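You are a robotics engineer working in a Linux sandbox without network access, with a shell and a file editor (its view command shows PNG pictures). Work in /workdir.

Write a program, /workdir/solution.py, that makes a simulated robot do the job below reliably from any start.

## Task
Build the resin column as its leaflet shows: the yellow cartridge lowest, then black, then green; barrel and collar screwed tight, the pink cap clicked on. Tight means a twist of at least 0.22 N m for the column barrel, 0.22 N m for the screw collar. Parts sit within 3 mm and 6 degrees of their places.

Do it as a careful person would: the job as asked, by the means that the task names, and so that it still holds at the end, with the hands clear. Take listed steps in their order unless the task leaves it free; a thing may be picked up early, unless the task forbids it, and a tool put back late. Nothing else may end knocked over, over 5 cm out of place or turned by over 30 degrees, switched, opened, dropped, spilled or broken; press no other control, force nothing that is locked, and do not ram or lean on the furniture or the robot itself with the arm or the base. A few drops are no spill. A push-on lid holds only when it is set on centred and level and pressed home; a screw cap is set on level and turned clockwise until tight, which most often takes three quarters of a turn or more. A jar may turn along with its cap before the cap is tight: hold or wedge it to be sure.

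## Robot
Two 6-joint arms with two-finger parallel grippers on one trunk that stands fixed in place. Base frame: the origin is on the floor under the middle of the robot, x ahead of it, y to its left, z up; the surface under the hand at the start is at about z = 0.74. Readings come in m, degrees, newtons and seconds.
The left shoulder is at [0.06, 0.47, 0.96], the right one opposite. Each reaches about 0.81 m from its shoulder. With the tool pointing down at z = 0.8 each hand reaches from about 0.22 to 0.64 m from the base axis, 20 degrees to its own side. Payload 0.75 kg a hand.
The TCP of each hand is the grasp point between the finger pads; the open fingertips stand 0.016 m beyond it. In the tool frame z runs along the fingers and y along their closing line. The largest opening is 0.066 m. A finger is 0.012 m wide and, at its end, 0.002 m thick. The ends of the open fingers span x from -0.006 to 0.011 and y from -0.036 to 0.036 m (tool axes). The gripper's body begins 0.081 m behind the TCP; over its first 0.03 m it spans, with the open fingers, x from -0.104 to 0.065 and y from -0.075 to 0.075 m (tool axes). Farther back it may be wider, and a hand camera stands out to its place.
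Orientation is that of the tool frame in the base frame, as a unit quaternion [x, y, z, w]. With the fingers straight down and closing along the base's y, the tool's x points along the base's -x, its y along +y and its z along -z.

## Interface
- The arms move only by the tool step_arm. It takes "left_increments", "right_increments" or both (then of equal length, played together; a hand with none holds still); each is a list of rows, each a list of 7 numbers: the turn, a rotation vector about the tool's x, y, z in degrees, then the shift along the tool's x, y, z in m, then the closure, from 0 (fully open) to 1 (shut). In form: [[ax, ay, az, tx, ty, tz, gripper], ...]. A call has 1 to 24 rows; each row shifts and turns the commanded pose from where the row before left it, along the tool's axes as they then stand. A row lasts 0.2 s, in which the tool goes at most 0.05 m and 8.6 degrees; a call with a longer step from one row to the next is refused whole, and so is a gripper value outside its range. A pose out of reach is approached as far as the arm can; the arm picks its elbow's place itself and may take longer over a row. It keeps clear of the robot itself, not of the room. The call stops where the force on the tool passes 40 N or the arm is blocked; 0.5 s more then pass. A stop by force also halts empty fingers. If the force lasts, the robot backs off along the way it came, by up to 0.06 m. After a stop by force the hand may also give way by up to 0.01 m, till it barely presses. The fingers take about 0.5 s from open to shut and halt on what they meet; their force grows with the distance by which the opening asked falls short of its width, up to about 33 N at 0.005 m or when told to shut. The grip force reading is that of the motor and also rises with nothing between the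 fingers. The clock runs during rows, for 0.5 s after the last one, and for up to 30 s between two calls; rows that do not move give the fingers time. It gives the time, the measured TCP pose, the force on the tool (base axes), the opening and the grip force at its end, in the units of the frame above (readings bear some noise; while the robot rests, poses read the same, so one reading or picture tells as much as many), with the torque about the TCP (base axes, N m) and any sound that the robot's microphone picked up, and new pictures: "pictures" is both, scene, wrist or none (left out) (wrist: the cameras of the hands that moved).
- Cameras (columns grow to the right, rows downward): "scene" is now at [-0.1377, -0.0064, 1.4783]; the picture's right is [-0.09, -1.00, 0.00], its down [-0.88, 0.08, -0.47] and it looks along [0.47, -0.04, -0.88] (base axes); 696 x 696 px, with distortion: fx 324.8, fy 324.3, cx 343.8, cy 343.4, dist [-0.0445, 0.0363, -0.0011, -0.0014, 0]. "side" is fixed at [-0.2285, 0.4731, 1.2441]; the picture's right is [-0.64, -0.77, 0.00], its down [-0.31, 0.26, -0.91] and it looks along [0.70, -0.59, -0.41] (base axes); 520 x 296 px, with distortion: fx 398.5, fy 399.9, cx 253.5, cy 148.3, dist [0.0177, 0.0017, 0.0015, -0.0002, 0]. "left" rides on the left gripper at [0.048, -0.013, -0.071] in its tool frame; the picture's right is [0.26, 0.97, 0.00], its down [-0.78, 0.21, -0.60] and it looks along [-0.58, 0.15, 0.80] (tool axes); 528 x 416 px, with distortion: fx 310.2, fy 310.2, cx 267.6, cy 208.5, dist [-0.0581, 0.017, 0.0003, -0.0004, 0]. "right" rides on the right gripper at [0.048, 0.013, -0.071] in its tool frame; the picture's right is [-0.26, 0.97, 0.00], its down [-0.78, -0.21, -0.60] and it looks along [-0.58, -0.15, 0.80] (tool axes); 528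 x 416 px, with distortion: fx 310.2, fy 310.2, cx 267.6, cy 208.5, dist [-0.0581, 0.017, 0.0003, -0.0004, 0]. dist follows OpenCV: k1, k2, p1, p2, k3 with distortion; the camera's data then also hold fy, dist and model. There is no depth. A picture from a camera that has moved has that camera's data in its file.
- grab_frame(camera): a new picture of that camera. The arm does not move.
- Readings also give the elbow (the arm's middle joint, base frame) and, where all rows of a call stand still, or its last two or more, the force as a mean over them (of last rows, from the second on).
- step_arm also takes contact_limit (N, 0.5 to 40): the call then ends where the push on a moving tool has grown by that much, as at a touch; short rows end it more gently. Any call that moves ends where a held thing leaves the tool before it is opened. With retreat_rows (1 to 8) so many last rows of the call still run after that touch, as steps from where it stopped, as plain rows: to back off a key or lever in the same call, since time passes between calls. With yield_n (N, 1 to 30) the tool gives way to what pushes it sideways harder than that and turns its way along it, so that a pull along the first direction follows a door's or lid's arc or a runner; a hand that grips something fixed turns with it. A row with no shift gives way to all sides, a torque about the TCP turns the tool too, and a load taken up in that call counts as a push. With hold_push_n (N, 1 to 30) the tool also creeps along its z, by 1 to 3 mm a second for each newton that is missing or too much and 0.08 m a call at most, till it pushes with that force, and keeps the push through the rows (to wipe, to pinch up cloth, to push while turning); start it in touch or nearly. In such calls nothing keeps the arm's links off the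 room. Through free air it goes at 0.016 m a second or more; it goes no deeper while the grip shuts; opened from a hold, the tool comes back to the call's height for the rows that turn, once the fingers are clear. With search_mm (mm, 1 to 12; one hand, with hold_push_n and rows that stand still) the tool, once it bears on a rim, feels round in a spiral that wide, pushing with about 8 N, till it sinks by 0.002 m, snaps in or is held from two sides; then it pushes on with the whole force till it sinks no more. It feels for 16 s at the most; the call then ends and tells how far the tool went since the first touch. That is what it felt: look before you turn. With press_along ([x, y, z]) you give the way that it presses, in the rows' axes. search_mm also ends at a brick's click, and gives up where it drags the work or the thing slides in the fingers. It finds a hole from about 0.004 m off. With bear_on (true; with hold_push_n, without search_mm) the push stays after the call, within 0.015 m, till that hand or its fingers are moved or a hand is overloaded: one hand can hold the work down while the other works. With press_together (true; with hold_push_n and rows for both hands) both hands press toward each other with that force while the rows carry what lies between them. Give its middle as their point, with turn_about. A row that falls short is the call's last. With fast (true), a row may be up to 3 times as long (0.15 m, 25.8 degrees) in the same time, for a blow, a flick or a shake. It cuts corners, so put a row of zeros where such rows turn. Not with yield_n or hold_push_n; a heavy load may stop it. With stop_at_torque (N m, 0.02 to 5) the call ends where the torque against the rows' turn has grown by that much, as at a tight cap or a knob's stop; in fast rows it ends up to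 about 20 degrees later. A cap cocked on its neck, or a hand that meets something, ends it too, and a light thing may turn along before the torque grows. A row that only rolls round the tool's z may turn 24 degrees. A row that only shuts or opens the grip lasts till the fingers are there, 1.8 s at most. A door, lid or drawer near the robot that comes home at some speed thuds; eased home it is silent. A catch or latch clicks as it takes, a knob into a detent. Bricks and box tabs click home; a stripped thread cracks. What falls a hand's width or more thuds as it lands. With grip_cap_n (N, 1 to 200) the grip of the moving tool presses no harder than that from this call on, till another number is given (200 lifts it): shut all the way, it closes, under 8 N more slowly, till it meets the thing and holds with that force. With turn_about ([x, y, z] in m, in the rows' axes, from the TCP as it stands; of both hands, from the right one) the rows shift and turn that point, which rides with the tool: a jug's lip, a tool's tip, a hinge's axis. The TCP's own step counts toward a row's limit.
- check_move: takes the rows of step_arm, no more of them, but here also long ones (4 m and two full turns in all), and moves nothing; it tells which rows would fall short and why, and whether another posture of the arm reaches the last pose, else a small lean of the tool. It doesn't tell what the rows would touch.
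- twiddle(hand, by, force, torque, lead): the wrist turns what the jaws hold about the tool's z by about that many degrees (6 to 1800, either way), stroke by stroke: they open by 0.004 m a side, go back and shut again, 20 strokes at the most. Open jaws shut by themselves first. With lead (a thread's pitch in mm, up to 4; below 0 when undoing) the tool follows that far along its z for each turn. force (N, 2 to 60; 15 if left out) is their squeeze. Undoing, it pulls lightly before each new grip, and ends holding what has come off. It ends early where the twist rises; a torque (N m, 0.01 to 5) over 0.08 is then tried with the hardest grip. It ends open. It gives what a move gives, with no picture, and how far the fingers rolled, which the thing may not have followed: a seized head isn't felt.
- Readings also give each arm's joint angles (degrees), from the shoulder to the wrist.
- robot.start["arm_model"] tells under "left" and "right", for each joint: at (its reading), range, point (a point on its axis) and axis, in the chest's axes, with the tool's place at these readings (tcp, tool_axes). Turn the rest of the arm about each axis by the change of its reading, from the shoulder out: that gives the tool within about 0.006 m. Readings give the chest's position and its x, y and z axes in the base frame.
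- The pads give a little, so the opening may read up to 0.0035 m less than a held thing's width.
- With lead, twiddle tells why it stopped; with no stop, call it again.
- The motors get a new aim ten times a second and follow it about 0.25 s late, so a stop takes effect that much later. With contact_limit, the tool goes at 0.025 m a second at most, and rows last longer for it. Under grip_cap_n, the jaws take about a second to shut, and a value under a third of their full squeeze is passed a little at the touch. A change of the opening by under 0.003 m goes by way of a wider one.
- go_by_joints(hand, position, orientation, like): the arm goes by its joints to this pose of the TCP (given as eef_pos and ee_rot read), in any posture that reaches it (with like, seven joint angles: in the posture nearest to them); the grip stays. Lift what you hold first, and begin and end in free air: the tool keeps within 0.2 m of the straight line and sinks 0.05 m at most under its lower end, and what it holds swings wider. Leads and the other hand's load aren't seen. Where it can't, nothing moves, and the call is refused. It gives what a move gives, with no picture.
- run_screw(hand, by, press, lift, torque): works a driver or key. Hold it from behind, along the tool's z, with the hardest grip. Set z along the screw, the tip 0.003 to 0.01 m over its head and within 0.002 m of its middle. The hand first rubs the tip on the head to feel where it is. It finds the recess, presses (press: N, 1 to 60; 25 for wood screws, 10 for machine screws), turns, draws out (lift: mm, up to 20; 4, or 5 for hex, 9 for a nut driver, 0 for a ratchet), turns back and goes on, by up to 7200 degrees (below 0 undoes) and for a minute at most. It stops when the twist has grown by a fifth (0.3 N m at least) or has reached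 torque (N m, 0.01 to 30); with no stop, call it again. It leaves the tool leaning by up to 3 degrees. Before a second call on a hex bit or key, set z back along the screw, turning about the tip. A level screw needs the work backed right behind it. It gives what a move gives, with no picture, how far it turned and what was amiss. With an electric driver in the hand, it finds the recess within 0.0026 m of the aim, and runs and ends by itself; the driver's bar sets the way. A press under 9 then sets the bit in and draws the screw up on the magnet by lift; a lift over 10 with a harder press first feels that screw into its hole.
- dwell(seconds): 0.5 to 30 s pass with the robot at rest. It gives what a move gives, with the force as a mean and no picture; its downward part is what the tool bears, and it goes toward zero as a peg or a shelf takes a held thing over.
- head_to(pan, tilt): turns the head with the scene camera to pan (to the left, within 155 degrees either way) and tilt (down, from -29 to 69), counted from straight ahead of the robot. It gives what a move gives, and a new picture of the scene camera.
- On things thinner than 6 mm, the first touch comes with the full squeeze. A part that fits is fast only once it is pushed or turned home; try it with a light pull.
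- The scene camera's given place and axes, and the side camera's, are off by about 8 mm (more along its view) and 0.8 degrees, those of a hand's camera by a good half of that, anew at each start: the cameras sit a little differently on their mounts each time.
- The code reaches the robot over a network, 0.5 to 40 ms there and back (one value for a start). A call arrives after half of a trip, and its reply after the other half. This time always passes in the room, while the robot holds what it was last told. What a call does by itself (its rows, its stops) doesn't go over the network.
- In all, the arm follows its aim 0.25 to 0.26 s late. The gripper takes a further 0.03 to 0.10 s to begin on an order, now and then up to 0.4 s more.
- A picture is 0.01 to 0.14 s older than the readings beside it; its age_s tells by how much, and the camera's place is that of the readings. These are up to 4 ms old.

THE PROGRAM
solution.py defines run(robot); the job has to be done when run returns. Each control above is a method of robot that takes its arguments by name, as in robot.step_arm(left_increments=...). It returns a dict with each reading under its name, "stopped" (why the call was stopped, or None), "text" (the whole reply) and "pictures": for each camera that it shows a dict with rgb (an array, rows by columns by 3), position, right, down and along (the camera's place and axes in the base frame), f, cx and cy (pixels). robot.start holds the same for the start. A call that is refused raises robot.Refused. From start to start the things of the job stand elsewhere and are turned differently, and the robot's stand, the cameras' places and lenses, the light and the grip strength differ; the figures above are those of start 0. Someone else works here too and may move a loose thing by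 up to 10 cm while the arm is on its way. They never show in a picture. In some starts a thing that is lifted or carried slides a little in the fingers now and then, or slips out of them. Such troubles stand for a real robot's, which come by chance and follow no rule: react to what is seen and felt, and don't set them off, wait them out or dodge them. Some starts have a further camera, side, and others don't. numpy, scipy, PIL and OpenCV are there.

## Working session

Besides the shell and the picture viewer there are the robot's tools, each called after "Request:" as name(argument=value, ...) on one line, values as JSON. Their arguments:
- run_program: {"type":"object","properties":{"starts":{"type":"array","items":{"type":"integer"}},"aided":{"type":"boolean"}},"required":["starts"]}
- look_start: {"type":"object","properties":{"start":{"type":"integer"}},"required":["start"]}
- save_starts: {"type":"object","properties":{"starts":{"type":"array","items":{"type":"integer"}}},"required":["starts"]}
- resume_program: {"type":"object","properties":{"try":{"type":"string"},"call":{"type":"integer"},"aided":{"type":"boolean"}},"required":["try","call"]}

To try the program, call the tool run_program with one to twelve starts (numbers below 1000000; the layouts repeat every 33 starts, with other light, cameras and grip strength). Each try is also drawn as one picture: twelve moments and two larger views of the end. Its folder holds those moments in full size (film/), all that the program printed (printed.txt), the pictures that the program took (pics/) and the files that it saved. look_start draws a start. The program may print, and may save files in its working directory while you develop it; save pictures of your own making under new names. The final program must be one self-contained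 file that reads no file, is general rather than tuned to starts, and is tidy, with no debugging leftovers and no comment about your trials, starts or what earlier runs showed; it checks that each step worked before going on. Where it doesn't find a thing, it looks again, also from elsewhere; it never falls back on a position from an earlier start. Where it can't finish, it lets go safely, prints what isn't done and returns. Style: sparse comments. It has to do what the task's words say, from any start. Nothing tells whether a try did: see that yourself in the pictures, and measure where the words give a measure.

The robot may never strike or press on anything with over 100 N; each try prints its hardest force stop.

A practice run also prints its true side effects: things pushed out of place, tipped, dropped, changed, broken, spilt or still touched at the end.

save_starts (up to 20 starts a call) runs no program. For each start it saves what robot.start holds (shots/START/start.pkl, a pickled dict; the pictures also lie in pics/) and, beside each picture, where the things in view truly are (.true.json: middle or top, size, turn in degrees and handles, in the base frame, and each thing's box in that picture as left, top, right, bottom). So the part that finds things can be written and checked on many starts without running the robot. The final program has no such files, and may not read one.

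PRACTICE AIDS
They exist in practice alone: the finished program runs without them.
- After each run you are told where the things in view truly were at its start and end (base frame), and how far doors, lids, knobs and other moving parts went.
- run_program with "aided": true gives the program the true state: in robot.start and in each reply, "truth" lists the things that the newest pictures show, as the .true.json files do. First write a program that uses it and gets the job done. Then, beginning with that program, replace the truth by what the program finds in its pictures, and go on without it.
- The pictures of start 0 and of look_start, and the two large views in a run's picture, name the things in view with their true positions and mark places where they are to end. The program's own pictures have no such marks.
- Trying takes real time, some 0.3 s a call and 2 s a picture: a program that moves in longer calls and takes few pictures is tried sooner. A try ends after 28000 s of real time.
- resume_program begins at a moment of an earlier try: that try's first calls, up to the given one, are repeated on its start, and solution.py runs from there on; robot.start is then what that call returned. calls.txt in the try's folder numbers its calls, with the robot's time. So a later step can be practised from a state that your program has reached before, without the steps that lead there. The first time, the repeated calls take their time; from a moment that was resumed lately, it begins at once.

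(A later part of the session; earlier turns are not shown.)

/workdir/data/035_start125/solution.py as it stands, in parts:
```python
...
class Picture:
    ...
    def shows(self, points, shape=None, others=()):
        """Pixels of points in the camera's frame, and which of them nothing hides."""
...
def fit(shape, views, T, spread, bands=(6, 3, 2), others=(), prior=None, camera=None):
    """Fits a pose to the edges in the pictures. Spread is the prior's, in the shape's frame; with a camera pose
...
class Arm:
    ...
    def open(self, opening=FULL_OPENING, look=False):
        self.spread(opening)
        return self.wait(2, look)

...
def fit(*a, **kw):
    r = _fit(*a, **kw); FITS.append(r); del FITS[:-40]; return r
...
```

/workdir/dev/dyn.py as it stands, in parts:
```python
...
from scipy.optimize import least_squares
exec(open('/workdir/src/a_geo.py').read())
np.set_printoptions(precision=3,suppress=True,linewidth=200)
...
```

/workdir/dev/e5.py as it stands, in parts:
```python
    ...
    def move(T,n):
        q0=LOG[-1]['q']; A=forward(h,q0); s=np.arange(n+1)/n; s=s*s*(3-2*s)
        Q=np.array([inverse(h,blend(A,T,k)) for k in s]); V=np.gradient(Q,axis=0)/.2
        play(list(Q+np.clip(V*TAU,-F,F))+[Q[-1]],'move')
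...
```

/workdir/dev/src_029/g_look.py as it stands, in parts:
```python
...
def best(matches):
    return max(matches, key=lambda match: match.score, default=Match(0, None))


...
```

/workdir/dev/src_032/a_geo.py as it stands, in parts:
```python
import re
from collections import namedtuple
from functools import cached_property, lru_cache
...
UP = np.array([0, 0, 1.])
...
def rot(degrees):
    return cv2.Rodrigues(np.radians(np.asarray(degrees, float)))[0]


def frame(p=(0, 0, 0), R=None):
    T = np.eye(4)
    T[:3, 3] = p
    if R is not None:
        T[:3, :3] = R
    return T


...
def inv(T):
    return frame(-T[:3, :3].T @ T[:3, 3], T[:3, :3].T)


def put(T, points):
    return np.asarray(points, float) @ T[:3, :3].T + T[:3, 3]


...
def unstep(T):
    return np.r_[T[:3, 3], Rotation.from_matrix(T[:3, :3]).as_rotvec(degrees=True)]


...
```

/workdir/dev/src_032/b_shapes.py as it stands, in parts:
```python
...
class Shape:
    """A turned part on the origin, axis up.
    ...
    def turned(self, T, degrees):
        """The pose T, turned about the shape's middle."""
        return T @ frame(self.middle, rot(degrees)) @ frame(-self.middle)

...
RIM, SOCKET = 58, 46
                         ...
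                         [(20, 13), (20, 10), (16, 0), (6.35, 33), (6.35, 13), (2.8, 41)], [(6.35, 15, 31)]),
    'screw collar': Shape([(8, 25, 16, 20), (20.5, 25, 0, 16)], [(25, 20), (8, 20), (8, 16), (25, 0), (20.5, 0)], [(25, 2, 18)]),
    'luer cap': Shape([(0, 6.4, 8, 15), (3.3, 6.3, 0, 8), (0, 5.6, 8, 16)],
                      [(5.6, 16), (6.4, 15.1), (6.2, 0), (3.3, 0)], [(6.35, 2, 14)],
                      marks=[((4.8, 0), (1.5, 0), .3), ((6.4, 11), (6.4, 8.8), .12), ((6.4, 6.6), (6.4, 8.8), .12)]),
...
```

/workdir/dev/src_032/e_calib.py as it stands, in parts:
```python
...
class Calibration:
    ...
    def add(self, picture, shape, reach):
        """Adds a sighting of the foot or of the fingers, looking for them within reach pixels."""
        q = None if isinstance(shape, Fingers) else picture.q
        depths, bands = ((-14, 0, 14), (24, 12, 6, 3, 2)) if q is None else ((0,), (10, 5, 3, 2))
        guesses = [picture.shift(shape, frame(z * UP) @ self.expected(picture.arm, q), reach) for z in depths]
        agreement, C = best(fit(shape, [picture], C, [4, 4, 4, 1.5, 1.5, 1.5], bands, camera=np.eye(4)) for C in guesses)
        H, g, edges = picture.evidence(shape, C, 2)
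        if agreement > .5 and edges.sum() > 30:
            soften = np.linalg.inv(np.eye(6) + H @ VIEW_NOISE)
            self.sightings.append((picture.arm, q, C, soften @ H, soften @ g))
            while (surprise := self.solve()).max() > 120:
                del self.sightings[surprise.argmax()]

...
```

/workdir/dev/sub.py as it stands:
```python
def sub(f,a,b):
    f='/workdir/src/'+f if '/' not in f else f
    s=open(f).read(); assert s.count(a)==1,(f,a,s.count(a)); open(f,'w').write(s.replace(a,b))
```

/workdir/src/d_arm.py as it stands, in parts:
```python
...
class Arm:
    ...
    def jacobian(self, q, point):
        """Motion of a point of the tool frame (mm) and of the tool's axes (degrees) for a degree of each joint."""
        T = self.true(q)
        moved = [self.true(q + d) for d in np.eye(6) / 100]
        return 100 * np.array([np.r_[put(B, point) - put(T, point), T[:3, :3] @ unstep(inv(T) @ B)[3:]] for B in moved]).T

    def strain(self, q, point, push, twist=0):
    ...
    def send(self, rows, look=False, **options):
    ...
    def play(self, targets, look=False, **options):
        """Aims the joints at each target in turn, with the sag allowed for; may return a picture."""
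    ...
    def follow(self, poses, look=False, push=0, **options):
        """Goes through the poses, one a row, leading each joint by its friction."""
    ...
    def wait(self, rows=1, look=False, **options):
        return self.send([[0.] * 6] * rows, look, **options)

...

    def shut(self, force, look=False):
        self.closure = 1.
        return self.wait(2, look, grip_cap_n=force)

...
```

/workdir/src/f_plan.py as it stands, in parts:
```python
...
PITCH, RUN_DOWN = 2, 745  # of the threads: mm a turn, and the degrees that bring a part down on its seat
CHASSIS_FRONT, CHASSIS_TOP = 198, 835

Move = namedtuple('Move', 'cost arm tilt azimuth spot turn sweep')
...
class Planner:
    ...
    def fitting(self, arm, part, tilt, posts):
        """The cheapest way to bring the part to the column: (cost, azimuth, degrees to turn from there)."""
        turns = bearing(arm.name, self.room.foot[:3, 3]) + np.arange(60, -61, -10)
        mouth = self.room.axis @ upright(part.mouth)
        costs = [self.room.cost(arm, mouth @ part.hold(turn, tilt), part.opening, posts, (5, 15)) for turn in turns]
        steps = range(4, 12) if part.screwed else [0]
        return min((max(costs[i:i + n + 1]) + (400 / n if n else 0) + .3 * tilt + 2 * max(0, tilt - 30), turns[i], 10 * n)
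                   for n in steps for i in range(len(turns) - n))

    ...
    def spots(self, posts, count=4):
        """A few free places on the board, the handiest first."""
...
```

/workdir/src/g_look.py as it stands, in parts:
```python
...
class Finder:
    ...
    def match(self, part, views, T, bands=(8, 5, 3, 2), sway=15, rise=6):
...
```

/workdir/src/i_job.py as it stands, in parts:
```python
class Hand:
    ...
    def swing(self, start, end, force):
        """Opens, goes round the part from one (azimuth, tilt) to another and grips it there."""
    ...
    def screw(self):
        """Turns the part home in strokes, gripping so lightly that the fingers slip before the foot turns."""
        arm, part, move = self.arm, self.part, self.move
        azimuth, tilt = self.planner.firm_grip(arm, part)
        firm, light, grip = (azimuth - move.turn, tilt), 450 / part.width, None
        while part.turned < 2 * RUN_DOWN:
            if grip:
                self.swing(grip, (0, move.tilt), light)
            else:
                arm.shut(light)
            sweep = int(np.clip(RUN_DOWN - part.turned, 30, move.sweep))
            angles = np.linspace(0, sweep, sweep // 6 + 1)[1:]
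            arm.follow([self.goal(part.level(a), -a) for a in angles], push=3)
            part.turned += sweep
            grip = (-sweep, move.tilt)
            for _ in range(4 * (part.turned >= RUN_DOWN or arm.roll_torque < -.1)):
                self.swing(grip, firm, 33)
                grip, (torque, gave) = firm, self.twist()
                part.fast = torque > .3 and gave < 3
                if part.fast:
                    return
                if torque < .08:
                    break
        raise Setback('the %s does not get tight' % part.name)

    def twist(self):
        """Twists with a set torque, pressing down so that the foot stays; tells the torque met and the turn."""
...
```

```bash
cd /workdir && cat src/g_look.py src/h_scout.py; cat dev/dbg.py; cat dev/tight.py; cat dev/unscrew.py
```

```text
CELL = 2.5


def plane(T, xs, ys):
    return put(T, np.stack(np.meshgrid(np.arange(*xs, CELL), np.arange(*ys, CELL), [0], indexing='ij'), -1)[:, :, 0])


def stencil(reach):
    k = np.arange(-int(reach / CELL) - 2, int(reach / CELL) + 3) * CELL
    return np.meshgrid(k, k, indexing='ij')


def average(image, weights):
    return cv2.filter2D(image.astype(np.float32), -1, (weights / weights.sum()).astype(np.float32))


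def ring_votes(rgb, radius):
    a, b = stencil(radius)
    r = np.hypot(a, b) + 1e-6
    ring = np.exp(-((r - radius) / CELL) ** 2)
    kernels = np.array([(b / r) ** 2 - .3, 2 * a * b / r ** 2, (a / r) ** 2 - .3]) * ring / ring.sum()
    return sum(cv2.filter2D(s, -1, k.astype(np.float32)) for s, k in zip(slopes(rgb, .7), kernels))


def peaks(score, grid, count):
    score, spots = score.copy(), []
    for _ in range(count):
        spots.append(grid[np.unravel_index(score.argmax(), score.shape)])
        score[np.linalg.norm(grid[..., :2] - spots[-1][:2], axis=-1) < 20] = -9
    return spots


def apart(points, distance):
    kept = []
    for point in points:
        if all(np.linalg.norm((point - other)[:2]) > distance for other in kept):
            kept.append(point)
    return kept


def find_foot(picture, around, reach, shape=FOOT):
    """The foot within reach of a point: a dark square with a bright ring over it."""
    grid = plane(frame(around), (-reach - 100, reach + 100), (-reach - 100, reach + 100))
    plate, rim = (np.log(picture.sample(picture.pixels(put(inv(picture.pose), grid + z * UP))[0]).mean(2) + 6)
                  for z in (PLATE_TOP, RIM))
    r = np.hypot(*stencil(95))
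    dark = average(plate, abs(r - 85) < 8) - average(plate, abs(r - 46) < 6)
    bright = average(rim, abs(r - 22) < 3) - average(rim, abs(r - 31) < 3)
    inside = picture.shows(put(inv(picture.pose), grid + RIM * UP))[1] & (np.linalg.norm(grid - around, axis=-1) < reach)
    return best(fit(shape, [picture], frame(spot, rot([0, 0, yaw])), [8, 8, 2, .1, .1, 8], (5, 3, 2))
                for spot in peaks((bright + dark.clip(None, .3)) * inside, grid, 4) for yaw in range(-36, 46, 12))


def board_grey(pictures, board):
    grid, samples = plane(board, (-150, 90), (-250, 250))[::4, ::4].reshape(-1, 3), []
    for picture in pictures:
        uv, ok = picture.shows(put(inv(picture.pose), grid))
        samples.append(picture.sample(uv[None])[0, ok])
    return np.median(np.concatenate(samples), 0)


def likeness(part, T, views, others):
    """How well the colours of the part at T match the pictures, from 0 to 1."""
    points, normals = part.shape.skin
    lid = np.isin(points[:, 2], (0, part.shape.height)) & (part.shape is CARTRIDGE)
    sums = np.zeros((2, 2))
    for picture in views:
        C = inv(picture.pose) @ T
        eye = inv(C)[:3, 3]
        uv, ok = picture.shows(put(C, points), others=others)
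        ok &= ((unit(eye - points) * normals).sum(1) > .25) & ~part.shape.hides(points + .1 * normals, eye, 0)
        match = np.where(lid, picture.painted(uv[None], 'white')[0], picture.painted(uv[None], part.paint)[0])
        sums += [[match[ok & kind].sum(), (ok & kind).sum()] for kind in (~lid, lid)]
    return ((sums[:, 0] + [.5, 4]) / (sums[:, 1] + [3, 4])).prod()


def overflow(part, T, views):
    """The share of the silhouette round which the part's colour goes on."""
    shares = [0]
    for picture in views:
        uv, ok = picture.pixels(put(inv(picture.pose) @ T, part.shape.rims))
        if ok.all():
            hull = cv2.convexHull(uv.astype(np.float32))[:, 0]
            sides = np.roll(hull, -1, 0) - hull
            outside = hull + sides / 2 + 2.5 * unit(sides)[:, ::-1] * [1, -1]
            shares.append(np.average(picture.painted(outside[None], part.paint)[0], weights=np.hypot(*sides.T)))
    return sum(shares) / max(1, len(shares) - 1)


def marked(shape, T, views):
    """The weight of evidence that the shape's marks are where the pose puts them."""
    total = 0
    for picture, (light, dark, contrast) in product(views, shape.marks):
        C, tones, ok = inv(picture.pose) @ T, [], True
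        eye = inv(C)[:3, 3]
        for r, z in (light, dark):
            points = circle(r, z, 16)[0]
            normals = circle(1, 0, 16)[0] if 0 < z < shape.height else np.sign(z - 1) * UP
            uv, shown = picture.shows(put(C, points))
            ok &= shown & ((unit(eye - points) * normals).sum(1) > .3)
            tones.append(picture.sample(uv[None], picture.tones)[0, :, 2])
        total += ((tones[0] - tones[1]) / contrast - .5).clip(-.5, .5)[ok].sum()
    return total


class Finder:
    """Finds loose parts in pictures of the hand cameras."""

    def __init__(self, room):
        self.room = room

    def others(self, part, point):
        near = [(p.shape, p.pose) for p in self.room.parts
                if p is not part and p.pose is not None and not p.thin and np.linalg.norm(p.centre - point) < 150]
        return [(PEDESTAL, self.room.foot)] + near

    def candidates(self, part, views, near=None):
        """Places where the part's colour shows, and places where its top edge does, or all edges if it is clear."""
        grid = plane(self.room.board, (-260, 170), (-400, 400))
        grid[..., 2] = self.room.floor(grid, 6) + 5 * part.thin
        rings, size = part.shape.rings[:None if part.paint == 'clear' else 1], part.shape.radius
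        r = np.hypot(*stencil(size + 20))
        votes, weights = np.zeros((2, 2, *grid.shape[:2]))
        for picture, (radius, z) in product(views, [(0, min(rings[0][1] / 2, 15)), *rings]):
            uv, ok = picture.shows(put(inv(picture.pose), grid + z * UP), others=[(PEDESTAL, self.room.foot)])
            k, weight = int(radius > 0), average(ok, r < size + 3) ** 2 / len(rings)
            if k:
                vote = ring_votes(picture.sample(uv), radius)
            else:
                paint = picture.painted(uv, part.paint) * ok
                vote = average(paint, r < size) - 2.5 * average(paint, abs(r - size - 14) < 4)
            votes[k] += weight * vote
            weights[k] += weight
        taken = self.room.posts([part])
        free = (np.linalg.norm(grid[..., None, :2] - taken[:, :2], axis=-1) > taken[:, 2]).all(-1)
        x, y, _ = np.moveaxis(put(inv(self.room.board), grid), -1, 0)
        likely = np.where((abs(x + 50) < 185) & (abs(y) < 270), 1, .4)
        if near is not None:
            free, likely = free & (np.linalg.norm((grid - near)[..., :2], axis=-1) < 35), 1
        return [peaks(np.where(free, score * likely, -9), grid, 4) for score in votes / (weights + .7)]

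    def rested(self, part, point, R):
        T = frame(point, R) @ frame(-part.shape.middle)
        return frame((self.room.floor(point, 6) - put(T, part.shape.rims)[:, 2].min()) * UP) @ T

    def match(self, part, views, T, bands=(8, 5, 3, 2), sway=15, rise=6):
        others = self.others(part, T[:3, 3])
        agreement, T = fit(part.shape, views, T, [6, 6, rise, sway, sway, .01], bands, others)
        rims = put(T, part.shape.rims)
        afloat, sunk = ((rims[:, 2] - self.room.floor(rims, margin)).min() for margin in (4, -4))
        afloat *= self.room.off_axis(T[:3, 3]) > 25
        resting = np.exp(-(max(afloat - 3 - 10 * part.thin, -sunk - 3, 0) / 5) ** 2)
        distinct = {'clear': 0, 'white': .5}.get(part.paint, 1)
        colours = np.sqrt(likeness(part, T, views, others)) * (1 - distinct * overflow(part, T, views))
        on_leaflet = put(inv(self.room.board) @ T, part.shape.middle)[0] > 140
        toppling = part.shape.height > 50 and 15 < tilt_of(T) % 90 < 75
        return Match(agreement * colours * resting / (1 + on_leaflet + toppling), T)

    def seeing(self, views, point):
        probes = point + circle(15, 15, 8)[0]
        return [p for p in views if p.shows(put(inv(p.pose), probes))[1].sum() >= 4][-5:]

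    def standing(self, part, views, point):
        views = self.seeing(views, point)
        return best(self.match(part, views, frame(lift * UP) @ self.rested(part, point, np.eye(3)), sway=.1)
                    for lift in [0, 10][:1 + part.thin])

    def any_way(self, part, views, point, nudges=20):
        """The best of all ways to lie, lean or stand near the point."""
        views, shape = self.seeing(views, point), part.shape
        if not views:
            return best([])
        band = int(np.clip(2600 / np.linalg.norm(views[-1].pose[:3, 3] - point), 6, 18))
        bands = (band, band // 2, 4)
        axes = [(0, 0), (0, 180), *product(range(0, 360, 45), (25, 55, 120)), *product(range(0, 360, 30), [90])]
        rough = [self.match(part, views[-3:], self.rested(part, point, rot([0, 0, yaw]) @ rot([0, tilt, 0])), bands)
                 for yaw, tilt in axes]
        found = best(self.match(part, views, m.pose, (6, 3, 2)) for m in sorted(rough, key=lambda m: -m.score)[:6])
        for nudge in np.random.default_rng(1).normal(size=(nudges, 6)) * [2.5, 2.5, 2, 15, 15, 0]:
            found = best([found, self.match(part, views, frame(nudge[:3]) @ shape.turned(found.pose, nudge[3:]), (9, 5, 2))])
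        ends = [found.pose, shape.turned(found.pose, [0, 180, 0])]
        if shape.marks:
            return self.match(part, views, max(ends, key=lambda T: marked(shape, T, views)), (3, 2))
        if part.thin or shape is CARTRIDGE:
            outward = unit(point - self.room.foot[:3, 3])  # a part that has toppled off the board points away from it
            return found._replace(pose=max(ends, key=lambda T: T[:3, 2] @ (3 * UP + outward)))
        return found

    def closely(self, part, views, point):
        """The part's pose near a point, from close pictures."""
        spots = [spots[0] for spots in self.candidates(part, views, point)]
        found = best(self.any_way(part, views, spot) for spot in apart([*spots, point], 3))
        if found.pose is not None:
            found = best([found, self.any_way(part, views, put(found.pose, part.shape.middle))])
        return found

    def follow_up(self, part, views):
        """The part's pose in the pictures taken on the way to it."""
        picture, middle = views[-1], part.shape.middle
        eye = picture.pose[:3, 3]
        ray = put(picture.pose @ picture.shift(part.shape, inv(picture.pose) @ part.pose, 25), middle) - eye
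        shifted = frame(eye + ray * (part.centre[2] - eye[2]) / ray[2] - part.centre) @ part.pose
        sway, rise = (.3, 1.5) if tilt_of(part.pose) < 1 else (2, 3)
        rise *= min(1, part.shape.radius / 20)
        return best(self.match(part, views, T, (6, 3, 2), sway, rise) for T in (part.pose, shifted))

    @property
    def casing(self):
        return [(PEDESTAL, self.room.foot)] + [(p.shape, p.pose) for p in self.room.parts if p.fitted and p.outer]

    def mounted(self, part, picture, T):
        """The part's pose near T, on the column."""
        agreement, T = fit(part.shape, [picture], T, [.7, .7, 3, 4, 4, .01], (4, 2), self.casing)
        colours = likeness(part, T, [picture], self.casing)
        if part.shape is CARTRIDGE:  # the barrel's wall pales them
            colours = min(1, .35 + 3 * colours)
        return Match(agreement * np.sqrt(colours), T)

    def dropped_in(self, part, picture, T):
        """Whether a disc's colour shows at T, inside the column, and no higher up."""
        return likeness(part, T, [picture], self.casing) > .3 and overflow(part, T, [picture]) < .15


# Views of the foot: distance, swing, tilt and roll. Views of the board: x, y (to the arm's side), swing and tilt.
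FOOT_VIEWS = [(260, 0, 0, 0), (150, 0, 5, 0), (150, 40, 20, 0), (150, 0, 15, 70), (150, 0, 30, 0), (150, -40, 20, 0),
              (150, 0, 15, -70)]
SURVEY = [(-30, 150, 0, -15), (-200, 70, 0, -5), (-160, 180, 50, -20), (-160, 240, 0, -5)]
WIDER_SURVEY = [(60, 60, 0, 10), (-170, 0, 30, 10), (-150, 340, 0, -15), (50, 280, 0, 0)]
PLAINEST_FIRST = ['red', 'blue', 'yellow', 'green', 'pink', 'black', 'cream', 'clear', 'white']


class Scout:
    """Takes the hand cameras round: calibrates them, finds the parts and checks the column."""

    def __init__(self, robot, arms, room):
        self.robot, self.arms, self.room = robot, arms, room
        self.finder = Finder(room)
        self.active, self.overview = None, []

    def park(self, arm):
        T = frame([330, arm.side * 400, 1030], lean(-15 * arm.side, 10))
        arm.go(*([T] if self.room.foot is None else self.room.route(arm, T)), speed=220)

    def use(self, arm):
        if self.active not in (None, arm):
            self.park(self.active)
        self.active = arm

    def nearest(self, point):
        return min(self.arms, key=lambda arm: np.linalg.norm(point - SHOULDER[arm.name]) - 120 * (arm is self.active))

    def view(self, arm, target, distance, swing=0, tilt=0, roll=0):
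        """A hand camera's picture of the target, from as near to the asked side as the arm gets."""
        self.use(arm)
        posts, balls = self.room.posts(), hand_spheres(FULL_OPENING)
        strays = [part for part in self.room.parts if not part.sure]
        for farther, more in sorted(product(range(0, 300, 10), range(0, 60, 5)), key=lambda c: c[0] + 4 * c[1]):
            R = lean(bearing(arm.name, target) + swing, min(tilt + more, 35)) @ rot([0, 0, roll])
            C = frame(R=R) @ arm.mount
            T = frame(target - C[:3, :3] @ [0, -.2, 1] * (distance + farther) - C[:3, 3], R)
            if (stretch(arm.name, T) < 588 and allowed(arm.joints(T))
                    and min(self.room.clearance(arm, T, balls, posts, strays)[:2]) > 20):
                return arm.go(*self.room.route(arm, T), speed=200, look=True)
        return arm.wait(look=True)

    def survey(self, arm, views):
        return [self.view(arm, put(self.room.board, [x, arm.side * y, 0]), 300, arm.side * swing, tilt)
                for x, y, swing, tilt in views]

    def spot_foot(self):
        found = best([])
        for pan, tilt in ((0, 50), (-20, 42), (20, 42), (0, 60)):
            picture = Picture(self.robot.head_to(pan=pan, tilt=tilt)['pictures']['scene'])
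            found = best([found, find_foot(picture, np.array([520, 0, TABLE + BOARD]), 330)])
            if found.score > .75:
                break
        return frame([*found.pose[:2, 3], TABLE + BOARD], rot([0, 0, unstep(found.pose)[5]]))

    def calibrate(self, arm, calibration):
        """Shows the arm's camera its own fingers and then the foot; tells whether the sightings agree."""
        self.use(arm)
        picture = arm.go(frame([560, arm.side * 330, 1130], lean(-10 * arm.side, 55)), speed=220, look=True)
        calibration.add(picture, picture.fingers, 30)
        picture = arm.open(36, look=True)
        calibration.add(picture, picture.fingers, 30)
        arm.spread()
        pictures = []
        for view in FOOT_VIEWS:
            pictures.append(self.view(arm, put(self.room.foot, [0, 0, 45]), *view))
            calibration.add(pictures[-1], FOOT, (80, 50, 50, 15)[min(calibration.count(arm), 3)])
< truncated 3 characters >         self.room.foot = self.room.board = calibration.foot
            if len(pictures) - calibration.count(arm) > 2:
                return False
        self.overview += pictures[:1] + self.survey(arm, SURVEY)
        return calibration.count(arm, fingers=True) > 0

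    def get_bearings(self):
        for arm in self.arms:
            arm.errors = np.zeros(12)
            self.park(arm)
        self.room.foot = self.room.board = self.spot_foot()
        calibration, self.active, self.overview = Calibration(self.arms, self.room.foot), None, []
        if not all(self.calibrate(arm, calibration) for arm in self.arms):
            raise Setback("the column's foot is not to be found")
        for arm in self.arms:
            arm.grey = board_grey([picture for picture in self.overview if picture.arm is arm], self.room.board)

    def take_stock(self):
        parts = sorted(self.room.parts, key=lambda part: (PLAINEST_FIRST.index(part.paint), -part.shape.radius))
        for part in parts:
            spots = np.concatenate(self.finder.candidates(part, self.overview))
            found = best(self.finder.standing(part, self.overview, spot) for spot in spots)
            if found.score > .45 and self.room.flat(found.pose, part.shape.radius + 4):
                self.place(part, found.pose)
        for part in sorted(parts, key=lambda part: part.shape.height < 50):
            if not part.sure:
                self.locate(part)
        self.room.rails = np.array([[*part.centre[:2], 25] for part in parts if part.thin])

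    def place(self, part, T):
        if tilt_of(T) < 4:
            T = frame(T[:3, 3])
        rims = put(T, part.shape.rims)
        sunk = (self.room.floor(rims, -4) - rims[:, 2]).max()
        part.pose, part.sure = frame(max(sunk, 0) * UP) @ levelled(T), True

    def searches(self, part):
        """Ever wider sets of pictures to look for a part in."""
        if part.pose is None:
            yield self.overview
        else:
            spot, part.pose = np.r_[part.centre[:2], self.room.board[2, 3]], None
            arm = self.nearest(spot)
            yield [self.view(arm, spot, 280, swing, -15) for swing in (-30, 30)]
        for views in (SURVEY, WIDER_SURVEY, SURVEY):
            arms = sorted(self.arms, key=lambda arm: arm is not self.active)
            yield [picture for arm in arms for picture in self.survey(arm, views)]

    def locate(self, part):
        found = best([])
        for views, credible in zip(self.searches(part), (.22, .2, .17, .15)):
            spots = apart(np.concatenate(self.finder.candidates(part, views)), 10)
            guesses = [best([self.finder.standing(part, views, spot), self.finder.any_way(part, views, spot, 0)])
                       for spot in spots]
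            guesses.sort(key=lambda match: -match.score)
            for spot in apart([put(m.pose, part.shape.middle) for m in guesses if m.score > .08], 25)[:3]:
                arm = self.nearest(spot)
                close = [self.view(arm, spot, 140, swing, tilt) for swing, tilt in ((-50, 0), (0, -25), (50, 0))]
                found = best([found, self.finder.closely(part, close, spot)])
                if found.score > .3:
                    break
            if found.score > credible:
                return self.place(part, found.pose)
        part.lost += 1
        raise (Setback if part.lost < 3 else Missing)('the %s is not to be found' % part.name)

    def column(self, count=3):
        """The outside of the column so far, or of its topmost parts."""
        layers = [(FOOT, 0)] + [(part.shape, part.seat) for part in self.room.parts if part.fitted and part.outer]
        return (Foot if len(layers) <= count else Shape).stack(layers[-count:])

    def face_column(self, part, swing=0):
        """A picture of the part's place in the column, and the foot's pose as that picture has it."""
        arm, shape = self.nearest(self.room.foot[:3, 3]), self.column(4)
        height = part.seat + min(part.shape.height, 60) * (.5 if part.outer else 1)
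        for _ in range(3):
            foot = self.room.foot
            picture = self.view(arm, put(foot, height * UP), 160, swing, -15 if part.thin else 15)
            shifted = picture.pose @ picture.shift(shape, inv(picture.pose) @ foot, 25)
            found = best(fit(shape, [picture], T, [5, 5, .3, .05, .05, 3], prior=foot) for T in (foot, shifted))
            if found.score > .35:
                if span(foot, found.pose)[0] > 2:
                    self.room.move_foot(found.pose)
                return picture, found.pose
            found = find_foot(self.view(arm, put(foot, 45 * UP), 330, tilt=-10), foot[:3, 3], 130, self.column(4))
            if found.score > .5:
                self.room.move_foot(found.pose)
        raise Setback('the column is not where it was')

    def inspect(self, part):
        """The part's pose in or on the column, from the foot's axis; None if it is not there."""
        for swing in (0, 30, -30):
            picture, foot = self.face_column(part, swing)
            axis = frame(foot[:3, 3])
            if part.thin and self.finder.dropped_in(part, picture, axis @ upright(part.seat)):
                return upright(part.seat)
            heights = np.arange(part.mouth - 6 if part.thin else part.seat, part.mouth + 4, 3)
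            found = best(self.finder.mounted(part, picture, axis @ upright(z)) for z in heights)
            if found.score > (.19 if part.thin else .33):
                return inv(axis) @ found.pose
        return None


import pickle, sys, time, traceback
np.set_printoptions(precision=2, suppress=True, linewidth=200)
LOGF = open('log.txt', 'w')
DATA = dict(pics=[], plays=[])
TRUTH = {}
STATE = dict(calls=0, clock=0., job=None, verbose=0)
TN = {'yellow cartridge': 'resin cartridge', 'black cartridge': 'carbon cartridge', 'green cartridge': 'guard cartridge'}


def log(*a):
    print('[%d %.0f]' % (STATE['calls'], STATE['clock']), *[round(float(x), 2) if isinstance(x, (float, np.floating)) else x for x in a], file=LOGF, flush=True)


def truth(name):
    t = TRUTH.get(TN.get(name, name))
    return 'T%s t%s z%s y%s @%d' % ([round(v * 1000) for v in t['centre']], t['tilt'], [round(v * 1000) for v in t['foot_top_z']], t['yaw'], t['call']) if t else ''


class Spy:
    def __init__(self, robot):
        self.robot, self.Refused = robot, robot.Refused
        self.start = robot.start
        self.see(robot.start)

    def see(self, r):
        STATE['clock'] = r.get('clock', STATE['clock'])
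        for t in r.get('truth') or []:
            TRUTH[t['name']] = dict(t, call=STATE['calls'])
        extra = [l for l in r.get('text', '').split('\n') if l and not l.startswith(('clock', 'left', 'right', 'chest', 'head pan', 'stops so far')) and 'icture' not in l]
        if extra and STATE['calls']:
            log('   REPLY', ' | '.join(extra)[:300])

    def __getattr__(self, name):
        def call(**kw):
            r = getattr(self.robot, name)(**kw)
            STATE['calls'] += 1
            self.see(r)
            return r
        return call


_init = Picture.__init__
def _picture(self, data, arm=None):
    _init(self, data, arm)
    self.call = STATE['calls']
    if arm:
        room = STATE['job'].room
        DATA['pics'].append(dict(call=self.call, arm=arm.name, q=self.q, opening=arm.opening, errors=arm.errors.copy(), grey=arm.grey,
                                 held=arm.held and arm.held.name, grasp=None if arm.held is None else arm.grasp.copy(),
                                 foot=room.foot, board=room.board, truth={k: v for k, v in TRUTH.items() if 'top' not in k},
                                 parts={p.name: (p.pose, p.sure, p.fitted) for p in room.parts}))
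Picture.__init__ = _picture


def trace(cls, name, after=None, before=None):
    f = getattr(cls, name)
    def wrapped(self, *a, **kw):
        if before: before(self, *a, **kw)
        r = f(self, *a, **kw)
        if after: after(self, r, *a, **kw)
        return r
    setattr(cls, name, wrapped)


def pose_text(T):
    return 'none' if T is None else '%s tilt %.1f' % (T[:3, 3].round(1), tilt_of(T))
def off(h):
    T = inv(frame(h.axis[:3, 3])) @ h.arm.pose @ h.arm.grasp
    return np.r_[T[:3, 3], np.degrees(T[:2, 2])]
def felt(arm):
    return 'F%s M%s roll %.2f open %.1f' % (arm.reply[arm.name + '_force'], arm.reply[arm.name + '_wrist_torque'], arm.roll_torque, arm.opening)
def found_text(part, m):
    return '%.2f %s' % (m.score, 'none' if m.pose is None else '%s tilt %.1f' % (put(m.pose, part.shape.middle).round(1), tilt_of(m.pose)))

trace(Scout, 'spot_foot', lambda s, r: log('scene foot', pose_text(r), truth('column foot')))
trace(Scout, 'calibrate', lambda s, r, arm, c: log('calibrated', arm.name, r, len(c.sightings), c.solve().max(), arm.errors, c.foot[:3, 3]))
trace(Scout, 'survey', lambda s, r, arm, v: log('survey', arm.name, [p.call for p in r]))
trace(Scout, 'place', lambda s, r, p, T: log('place', p.name, p.centre.round(1), 'tilt %.1f' % tilt_of(p.pose), truth(p.name)))
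trace(Scout, 'locate', before=lambda s, p: log('LOCATE', p.name))
trace(Finder, 'closely', lambda s, r, p, v, pt: log('closely', p.name, pt.round(0), found_text(p, r), truth(p.name)))
trace(Finder, 'follow_up', lambda s, r, p, v: log('seen', p.name, found_text(p, r), (r.pose - p.pose)[:3, 3], truth(p.name)))
trace(Scout, 'face_column', lambda s, r, p, *a: log('column', unstep(inv(s.room.foot) @ r[1]), s.room.foot[:3, 3], truth('column foot')))
MOUNTED = []
trace(Finder, 'mounted', lambda s, r, p, pic, T: MOUNTED.append('%.0f:%.2f' % (r.pose[2, 3] - s.room.foot[2, 3], r.score)))
trace(Scout, 'inspect', lambda s, r, p: log('inspect', p.name, pose_text(r), ' '.join(MOUNTED), truth(p.name)), lambda s, p: MOUNTED.clear())
trace(Finder, 'dropped_in', lambda s, r, p, pic, T: log('dropped in', p.name, r, likeness(p, T, [pic], s.casing), overflow(p, T, [pic])))
def _shut_before(arm, *a, **kw): STATE['shut'] = arm.pose
trace(Arm, 'shut', lambda arm, r, f: log('shut', f, (arm.pose - STATE['shut'])[:3, 3], 'open %.1f' % arm.opening), _shut_before)
trace(Arm, 'settle', lambda arm, r, point, goal, *a: log('settle', r, STATE['calls'] - STATE['settle'], put(arm.pose, point) - goal), lambda *a: STATE.update(settle=STATE['calls']))
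trace(Planner, 'plan', lambda s, r, p, **kw: (r is None or not kw.get('tall')) and log('PLAN', p.name, kw or '', r and '%s cost %.0f tilt %d az %d turn %.0f sweep %d %s' % (r.arm.name, r.cost, r.tilt, r.azimuth, r.turn, r.sweep, pose_text(r.spot))))
trace(Planner, 'any_pinch', lambda s, r, p: log('PINCH', p.name, r and (r[0].name, r[1][:3, 3].round(1), r[1][:3, 2], r[1][:3, 1]), p.pose[:3, 2]))
trace(Planner, 'firm_grip', lambda s, r, arm, p: log('firm', r[0], r[1]))
FITS = []
_fit = fit
def fit(*a, **kw):
    r = _fit(*a, **kw); FITS.append(r); del FITS[:-40]; return r
def _gauge_before(h, p): STATE['grasp'] = h.arm.grasp; FITS.clear()
trace(Hand, 'gauge', lambda h, r, p: log('gauge', unstep(inv(STATE['grasp']) @ h.arm.grasp), '%.2f/%.2f' % (FITS[0].score, best(FITS[1:]).score), 'z %.1f' % h.height, 'open %.1f' % h.arm.opening, truth(h.part.name)), _gauge_before)
trace(Hand, 'align', lambda h, r, *z: log('align', (h.axis - h.room.foot)[:3, 3], FITS[-1].score))
trace(Hand, 'hover', lambda h, r, z, *a: log('hover', z, off(h)))
trace(Hand, 'enter', lambda h, r, z: log('entered', z, off(h)))
trace(Hand, 'sink', lambda h, r, z: log('sunk', z, off(h), felt(h.arm)))
trace(Hand, 'swing', before=lambda h, a, b, f: log('stroke', h.part.turned, off(h), felt(h.arm), 'next', f))
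for _n in ('twist', 'click'):
    trace(Hand, _n, lambda h, r, *a: (STATE.update(verbose=0), log('result', r and np.round(r, 2), h.part.fast)), lambda h, *a: STATE.update(verbose=h))
def _play_before(arm, *a, **kw): STATE['pose'], STATE['q'] = arm.pose, arm.q
def _play_after(arm, r, targets, *a, **kw):
    DATA['plays'].append(dict(call=STATE['calls'], arm=arm.name, q0=STATE['q'], q1=arm.q, targets=np.array(targets[-4:]), n=len(targets), held=arm.held and arm.held.name,
                              by=sys._getframe(2).f_code.co_name, joints=arm.reply[arm.name + '_joint angles']))
    if STATE['verbose'] and arm.held:
        log('  strain', off(STATE['verbose']), 'gave %.2f' % unstep(inv(STATE['pose']) @ arm.pose)[5], felt(arm))
trace(Arm, 'play', _play_after, _play_before)
trace(Arm, 'let_go', before=lambda arm: log('let go', arm.held.name))
trace(Job, 'put_away', before=lambda s, arm: log('PUT AWAY', arm.held.name))
trace(Job, '__init__', lambda s, r, robot: STATE.update(job=s))
_setback = Setback.__init__
def _noted(self, *a): _setback(self, *a); STATE['verbose'] = 0; log('SETBACK', *a)
Setback.__init__ = _noted
_run = run


def run(robot):
    try:
        _run(Spy(robot))
    except Exception as e:
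        log(traceback.format_exc()); print(repr(e)[:200])
    finally:
        log('END', *['\n   %s %s' % (p.name, truth(p.name)) for p in STATE['job'].parts])
        pickle.dump(DATA, open('data.pkl', 'wb'))
import sys,glob,re,pickle,numpy as np
rows=[]
for pre in sys.argv[1:]:
  for d in sorted(glob.glob('/workdir/data/%s*'%pre)):
    P=pickle.load(open(d+'/data.pkl','rb'))['pics']; L=open(d+'/log.txt').read().split('\n')
    firm=[(int(l[1:].split()[0]),int(l.split()[-1])) for l in L if '] firm' in l]
    for name,base in (('column barrel','column foot'),('screw collar','column barrel')):
        go=[int(l[1:].split()[0]) for l in L if 'let go '+name in l]
        if not go: continue
        f=[x for x in firm if x[0]<go[-1]]
        if not f: continue
        c0,tilt=f[-1]
        A=[p for p in P if p['call']<=c0][-1]['truth']; B=[p for p in P if p['call']>go[-1]]
        if not B: continue
        E=B[-1]['truth']; B=B[0]['truth']
        rel=lambda T:T[name]['yaw']-T[base]['yaw']
        res=[re.search(r'result \[(.*?)\]',l).group(1).split() for l in L if 'result [' in l and c0<int(l[1:].split()[0])<=go[-1]]
        rows.append((name,tilt,d.split('/')[-1],(rel(A)-rel(B)+90)%360-90,(rel(A)-rel(E)+90)%360-90,' '.join('%s/%s'%tuple(r) for r in res[-5:])))
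for r in sorted(rows): print(*r)


_screw = Hand.screw
def screw_and_test(self):
    _screw(self)
    arm, part = self.arm, self.part
    STATE['verbose'] = 0
    before = arm.pose
    arm.wait(look=True); log('TEST', part.name, 'tool tilt %.0f' % (180 - tilt_of(arm.pose)), truth(part.name), truth('column barrel'), truth('column foot'))
    for twist in (.1, .15, .2, .24, .28, .32, .36, .4, .45, .5, .56):
        lead = arm.strain(arm.q, [0, 0, TIP], 9, -twist)
        arm.play([arm.q + lead / 2] + [arm.q + lead] * 3, look=True)
        turned = unstep(inv(before) @ arm.pose)[5]
        log('TEST', twist, 'roll torque %.2f turned %.1f' % (arm.roll_torque, turned), truth(part.name)[-14:], truth('column barrel')[-14:], truth('column foot')[-14:])
        arm.play([arm.q] * 2)
        if abs(turned) > 10:
            break
    for _ in range(4):
        log('TEST again', self.twist())
Hand.screw = screw_and_test
```

```bash
cd /workdir && python dev/tight.py 034 035 033; grep -h "TEST" data/035_start125/log.txt | cut -c1-140 | head -50; sed -n 1,40p data/034_start117/printed.txt
```

```text
column barrel 0 033_start109 22.0 24.0 0.1/5.14 0.27/3.41 0.28/3.05 0.26/2.89 0.3/2.23
column barrel 0 034_start129 20.0 23.0 0.31/3.26 0.3/2.58
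column barrel 5 033_start112 29.0 33.0 0.32/2.97
column barrel 5 034_start117 20.0 24.0 0.23/4.38 0.31/2.94
column barrel 5 034_start121 20.0 24.0 0.36/1.75
column barrel 5 034_start128 7.0 12.0 0.31/2.29
column barrel 10 034_start126 22.0 26.0 0.33/2.26
column barrel 10 035_start133 23.0 26.0 0.34/2.54 0.29/4.15 0.33/1.95 0.39/1.38 0.39/0.81
column barrel 20 034_start123 19.0 23.0 0.35/0.59
column barrel 25 034_start118 19.0 25.0 0.34/1.37
column barrel 30 034_start131 22.0 25.0 0.24/0.73 0.27/0.59 0.32/0.36
column barrel 35 035_start125 22.0 25.0 0.33/0.47 0.26/0.62 0.37/0.2 0.23/0.51 0.31/0.32
screw collar 0 033_start109 9.0 9.0 0.3/2.66
screw collar 0 033_start112 11.0 11.0 0.38/2.05
screw collar 0 034_start129 10.0 10.0 0.35/2.8
screw collar 5 034_start117 9.0 9.0 0.32/2.91
screw collar 5 034_start121 11.0 11.0 0.35/2.52
screw collar 5 034_start128 12.0 12.0 0.3/4.58 0.25/4.85 0.08/3.4 0.31/3.36 0.3/2.63
screw collar 10 034_start118 10.0 10.0 0.29/3.31 0.33/4.22 0.16/4.94 0.33/2.55
screw collar 10 034_start123 26.0 26.0 0.28/2.98 0.28/2.04 0.34/2.27
screw collar 10 034_start126 25.0 25.0 0.27/2.88 0.3/2.84
screw collar 20 034_start131 22.0 22.0 0.29/1.63 0.3/1.36 0.32/1.65
screw collar 20 035_start133 14.0 14.0 0.32/1.13 0.33/1.03 0.33/1.25 0.31/1.22 0.35/0.96
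screw collar 40 035_start125 11.0 11.0 0.36/0.43 0.29/0.42 0.34/0.19 0.32/0.17 0.31/0.08
[188 450] TEST column barrel tool tilt 35 T[567, 21, 854] t0 z[801, 907] y177.0 @188 T[567, 21, 854] t0 z[801, 907] y177.0 @188 T[567, 21, 7
[189 451] TEST 0.1 roll torque 0.01 turned -0.4 7] y177.0 @189 7] y177.0 @189 7] y-91.0 @189
[191 453] TEST 0.15 roll torque 0.12 turned -0.5 7] y177.0 @191 7] y177.0 @191 7] y-91.0 @191
[193 456] TEST 0.2 roll torque 0.11 turned -0.8 7] y177.0 @193 7] y177.0 @193 6] y-91.0 @193
[195 458] TEST 0.24 roll torque 0.14 turned -0.9 7] y177.0 @195 7] y177.0 @195 6] y-91.0 @195
[197 460] TEST 0.28 roll torque 0.16 turned -1.4 7] y177.0 @197 7] y177.0 @197 7] y-91.0 @197
[199 462] TEST 0.32 roll torque 0.20 turned -1.7 7] y178.0 @199 7] y178.0 @199 7] y-91.0 @199
[201 465] TEST 0.36 roll torque 0.20 turned -2.1 7] y178.0 @201 7] y178.0 @201 7] y-91.0 @201
[203 467] TEST 0.4 roll torque 0.17 turned -3.0 7] y178.0 @203 7] y178.0 @203 7] y-91.0 @203
[205 469] TEST 0.45 roll torque 0.27 turned -3.1 7] y178.0 @205 7] y178.0 @205 6] y-91.0 @205
[207 472] TEST 0.5 roll torque 0.32 turned -3.2 7] y178.0 @207 7] y178.0 @207 6] y-91.0 @207
[209 474] TEST 0.56 roll torque 0.35 turned -3.4 7] y178.0 @209 7] y178.0 @209 7] y-91.0 @209
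[215 481] TEST again (np.float64(0.256601825478055), np.float64(0.6176484869663367))
[220 488] TEST again (np.float64(0.3706450267915438), np.float64(0.20404442228623235))
[225 494] TEST again (np.float64(0.23052628735451638), np.float64(0.5144080956243102))
[230 500] TEST again (np.float64(0.3098454138715872), np.float64(0.32453951396098574))
[446 946] TEST screw collar tool tilt 40 T[564, 22, 905] t0 z[895, 915] y-32.0 @446 T[564, 22, 854] t0 z[801, 907] y173.0 @446 T[564, 22, 77
[447 947] TEST 0.1 roll torque 0.06 turned -0.0 5] y-32.0 @447 7] y173.0 @447 7] y-92.0 @447
[449 949] TEST 0.15 roll torque -0.02 turned 0.1 5] y-33.0 @449 7] y173.0 @449 7] y-92.0 @449
[451 952] TEST 0.2 roll torque 0.13 turned 0.1 5] y-33.0 @451 7] y173.0 @451 6] y-92.0 @451
[453 954] TEST 0.24 roll torque 0.15 turned -0.0 5] y-33.0 @453 7] y173.0 @453 6] y-92.0 @453
[455 956] TEST 0.28 roll torque 0.13 turned -0.3 5] y-32.0 @455 7] y173.0 @455 6] y-92.0 @455
[457 959] TEST 0.32 roll torque 0.12 turned -0.5 5] y-32.0 @457 7] y173.0 @457 6] y-92.0 @457
[459 961] TEST 0.36 roll torque 0.14 turned -0.8 5] y-32.0 @459 7] y173.0 @459 6] y-92.0 @459
[461 963] TEST 0.4 roll torque 0.15 turned -0.9 5] y-32.0 @461 7] y173.0 @461 7] y-92.0 @461
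[463 966] TEST 0.45 roll torque 0.25 turned -1.0 5] y-32.0 @463 7] y173.0 @463 6] y-92.0 @463
[465 968] TEST 0.5 roll torque 0.26 turned -0.9 5] y-32.0 @465 7] y173.0 @465 6] y-92.0 @465
[467 970] TEST 0.56 roll torque 0.28 turned -1.4 5] y-31.0 @467 7] y173.0 @467 6] y-92.0 @467
[473 978] TEST again (np.float64(0.2892472292966541), np.float64(0.41658389266199325))
[478 984] TEST again (np.float64(0.33550518437904486), np.float64(0.1879063488068045))
[483 990] TEST again (np.float64(0.31566169661280136), np.float64(0.17240547888313662))
[488 996] TEST again (np.float64(0.30731326403791664), np.float64(0.07565433532417025))
the column head has shifted in the fingers
The column is built.
```

```bash
cd /workdir && cp -r src dev/src_035 && python - <<'E'
exec(open('/workdir/dev/sub.py').read())
sub('i_job.py', """            grip = (-sweep, move.tilt)
            for _ in range(4 * (part.turned >= RUN_DOWN or arm.roll_torque < -.1)):
                self.swing(grip, firm, 33)
                grip, (torque, gave) = firm, self.twist()
                part.fast = torque > .3 and gave < 3
""", """            grip, torque = (-sweep, move.tilt), 0
            for _ in range(5 * (part.turned >= RUN_DOWN or arm.roll_torque < -.1)):
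                self.swing(grip, firm, 33)
                grip, last, (torque, gave) = firm, torque, self.twist()
                part.fast = min(last, torque) > .24 and (last + torque) / 2 > TIGHT and gave < 3
""")
sub('f_plan.py', """CHASSIS_FRONT, CHASSIS_TOP = 198, 835
""", """TIGHT = .29  # N m read at the wrist: the 0.22 that is asked for, and a margin for the reading's error
CHASSIS_FRONT, CHASSIS_TOP = 198, 835
""")
E
./build.sh; awk 'length>120{print FILENAME":"FNR": "length}' src/*.py; python -m pyflakes solution.py 2>&1 | head; python - <<'E'
import ast,re,collections
s=open('/workdir/solution.py').read(); t=ast.parse(s)
words=collections.Counter(re.findall(r'\w+',s))
for n in ast.walk(t):
    if isinstance(n,(ast.FunctionDef,ast.ClassDef)) and words[n.name]<2: print('unused def',n.name)
    if isinstance(n,ast.Name) and isinstance(n.ctx,ast.Store) and words[n.id]<2: print('unused name',n.id,n.lineno)
    if isinstance(n,ast.Attribute) and isinstance(n.ctx,ast.Store) and words[n.attr]<2: print('unused attr',n.attr,n.lineno)
    if isinstance(n,ast.FunctionDef):
        used={x.id for x in ast.walk(n) if isinstance(x,ast.Name) and isinstance(x.ctx,ast.Load)}
        for a in n.args.args:
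            if a.arg not in used and a.arg!='self': print('unused arg',n.name,a.arg)
        for x in ast.walk(n):
            if isinstance(x,ast.Name) and isinstance(x.ctx,ast.Store) and x.id not in used and x.id!='_': print('unused local',n.name,x.id)
E
grep -n "options" solution.py | head -20; grep -n "#" solution.py
```

```text
1720 solution.py
src/b_shapes.py:158: 129
src/d_arm.py:75: 122
src/e_calib.py:30: 121
src/f_plan.py:212: 122
src/g_look.py:51: 121
src/g_look.py:182: 125
src/i_job.py:270: 121
python3.13: No module named pyflakes
unused def run
unused arg outline eye
502:    def send(self, rows, look=False, **options):
506:            self.take(self.robot.step_arm(**{self.name + '_increments': batch}, pictures=pictures, **options))
513:    def play(self, targets, look=False, **options):
523:        return self.send(rows, look, **options)
525:    def follow(self, poses, look=False, push=0, **options):
533:        return self.play(targets + targets[-1:] + [path[-1]], look, **options)
535:    def go(self, *waypoints, speed=120, look=False, **options):
541:        picture = self.follow(poses, look, **options)
575:    def wait(self, rows=1, look=False, **options):
576:        return self.send([[0.] * 6] * rows, look, **options)
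851:        options = [(np.inf, 0)]
856:                options.append((cost, azimuth))
857:        return min(options)
915:        posts, axis, stubby, options = self.room.posts([part]), part.pose[:3, 2], part.stubby, []
926:                options.append((cost, arm, T))
927:        cost, arm, T = min(options, key=lambda option: option[0])
1603:        options = [(4 * rank, frame(spot + UP, rot([0, 0, turn])) @ frame(-lowest) @ arm.pose)
1605:        _, B = min(options, key=lambda option: option[0] + self.room.cost(arm, option[1], part.opening, posts))
1647:    def carry(self, part, **options):
1651:        move = self.planner.plan(part, **options)
10:# Lengths are in mm; poses are 4 x 4 matrices in the base frame.
270:# Middle and half range of red over green, blue over both, and lightness: logarithms, against the board's grey.
426:FRICTION = np.array([.13, .8, .33, .15, .17, .12])  # degrees by which a sliding joint trails its aim
427:STIFFNESS = np.array([92, 265, 227, 70, 165, 9.3])  # N m a radian
520:                turn, shift = x[3:].round(2), (x[:3] / 1000).round(4)  # the robot's own resolution
656:# Where each part is pinched: height on the part, its width there, depth behind the fingertips, force.
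668:# Height of each part's underside in the finished column, over the foot's underside.
673:# Height of the underside as the part meets what it goes into or over; the barrel's top for the others.
676:PITCH, RUN_DOWN = 2, 745  # of the threads: mm a turn, and the degrees that bring a part down on its seat
677:TIGHT = .29  # N m read at the wrist: the 0.22 that is asked for, and a margin for the reading's error
1128:            outward = unit(point - self.room.foot[:3, 3])  # a part that has toppled off the board points away from it
1158:        if part.shape is CARTRIDGE:  # the barrel's wall pales them
1167:# Views of the foot: distance, swing, tilt and roll. Views of the board: x, y (to the arm's side), swing and tilt.
1374:        if part.thin:  # a little deeper where there is air under it
1415:        # a disc just over the mouth is easily mixed up with the rim behind it
1649:        if not part.sure or part.leaning and not part.delivered:  # what leans may have slid down since
```

```bash
cd /workdir && python - <<'E'
exec(open('/workdir/dev/sub.py').read())
sub('a_geo.py', "import re\n", '"""Builds the resin column: finds the parts with the hand cameras and fits them in the leaflet\'s order."""\nimport re\n')
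sub('d_arm.py', "def play(self, targets, look=False, **options):", "def play(self, targets, look=False):")
sub('d_arm.py', "return self.send(rows, look, **options)\n\n    def follow(self, poses, look=False, push=0, **options):", "return self.send(rows, look)\n\n    def follow(self, poses, look=False, push=0):")
sub('d_arm.py', "[path[-1]], look, **options)", "[path[-1]], look)")
sub('d_arm.py', "speed=120, look=False, **options):", "speed=120, look=False):")
sub('d_arm.py', "self.follow(poses, look, **options)", "self.follow(poses, look)")
sub('d_arm.py', """    def shut(self, force, look=False):
        self.closure = 1.
        return self.wait(2, look, grip_cap_n=force)""", """    def shut(self, force):
        self.closure = 1.
        self.wait(2, grip_cap_n=force)""")
sub('b_shapes.py', """    'screw collar': Shape([(8, 25, 16, 20), (20.5, 25, 0, 16)], [(25, 20), (8, 20), (8, 16), (25, 0), (20.5, 0)], [(25, 2, 18)]),
""", """    'screw collar': Shape([(8, 25, 16, 20), (20.5, 25, 0, 16)],
                          [(25, 20), (8, 20), (8, 16), (25, 0), (20.5, 0)], [(25, 2, 18)]),
""")
sub('d_arm.py', """        return 100 * np.array([np.r_[put(B, point) - put(T, point), T[:3, :3] @ unstep(inv(T) @ B)[3:]] for B in moved]).T
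""", """        columns = [np.r_[put(B, point) - put(T, point), T[:3, :3] @ unstep(inv(T) @ B)[3:]] for B in moved]
        return 100 * np.array(columns).T
""")
sub('e_calib.py', """        agreement, C = best(fit(shape, [picture], C, [4, 4, 4, 1.5, 1.5, 1.5], bands, camera=np.eye(4)) for C in guesses)
""", """        agreement, C = best(fit(shape, [picture], guess, [4, 4, 4, 1.5, 1.5, 1.5], bands, camera=np.eye(4))
                            for guess in guesses)
""")
sub('f_plan.py', """        return min((max(costs[i:i + n + 1]) + (400 / n if n else 0) + .3 * tilt + 2 * max(0, tilt - 30), turns[i], 10 * n)
""", """        slant = .3 * tilt + 2 * max(0, tilt - 30)
        return min((max(costs[i:i + n + 1]) + (400 / n if n else 0) + slant, turns[i], 10 * n)
""")
sub('g_look.py', """    inside = picture.shows(put(inv(picture.pose), grid + RIM * UP))[1] & (np.linalg.norm(grid - around, axis=-1) < reach)
""", """    inside = picture.shows(put(inv(picture.pose), grid + RIM * UP))[1]
    inside &= np.linalg.norm(grid - around, axis=-1) < reach
""")
sub('g_look.py', """            found = best([found, self.match(part, views, frame(nudge[:3]) @ shape.turned(found.pose, nudge[3:]), (9, 5, 2))])
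""", """            T = frame(nudge[:3]) @ shape.turned(found.pose, nudge[3:])
            found = best([found, self.match(part, views, T, (9, 5, 2))])
""")
sub('i_job.py', """        options = [(4 * rank, frame(spot + UP, rot([0, 0, turn])) @ frame(-lowest) @ arm.pose)
                   for rank, spot in enumerate(self.planner.spots(posts, 12)) for turn in (0, -20, 20, -40, 40, -60, 60)]
""", """        options = [(4 * rank, frame(spot + UP, rot([0, 0, turn])) @ frame(-lowest) @ arm.pose)
                   for rank, spot in enumerate(self.planner.spots(posts, 12))
                   for turn in (0, -20, 20, -40, 40, -60, 60)]
""")
E
./build.sh; awk 'length>120{print FILENAME":"FNR": "length}' src/*.py; grep -n "shut(" solution.py; grep -n "\.open(" solution.py; sed -n 100,112p solution.py
```

```text
1728 solution.py
589:    def shut(self, force):
1391:        arm.shut(part.force)
1498:        arm.shut(force)
1510:                arm.shut(light)
1546:                arm.shut(33)
596:        self.open(part.opening)
1234:        picture = arm.open(36, look=True)
    wrist = [np.arctan2(M[1, 0], -M[2, 0]), np.arccos(np.clip(M[0, 0], -1, 1)), np.arctan2(M[0, 1], M[0, 2])]
    return np.r_[q, np.degrees(wrist)]


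def blend(A, B, s):
    turn = unstep(inv(A) @ B)[3:]
    return frame(A[:3, 3] + s * (B[:3, 3] - A[:3, 3]), A[:3, :3] @ rot(s * turn))


def circle(r, z, n):
    a = (np.arange(n) + .5) * 2 * np.pi / n
    return np.c_[r * np.cos(a), r * np.sin(a), np.full(n, z)], np.c_[-np.sin(a), np.cos(a), np.zeros(n)]
```

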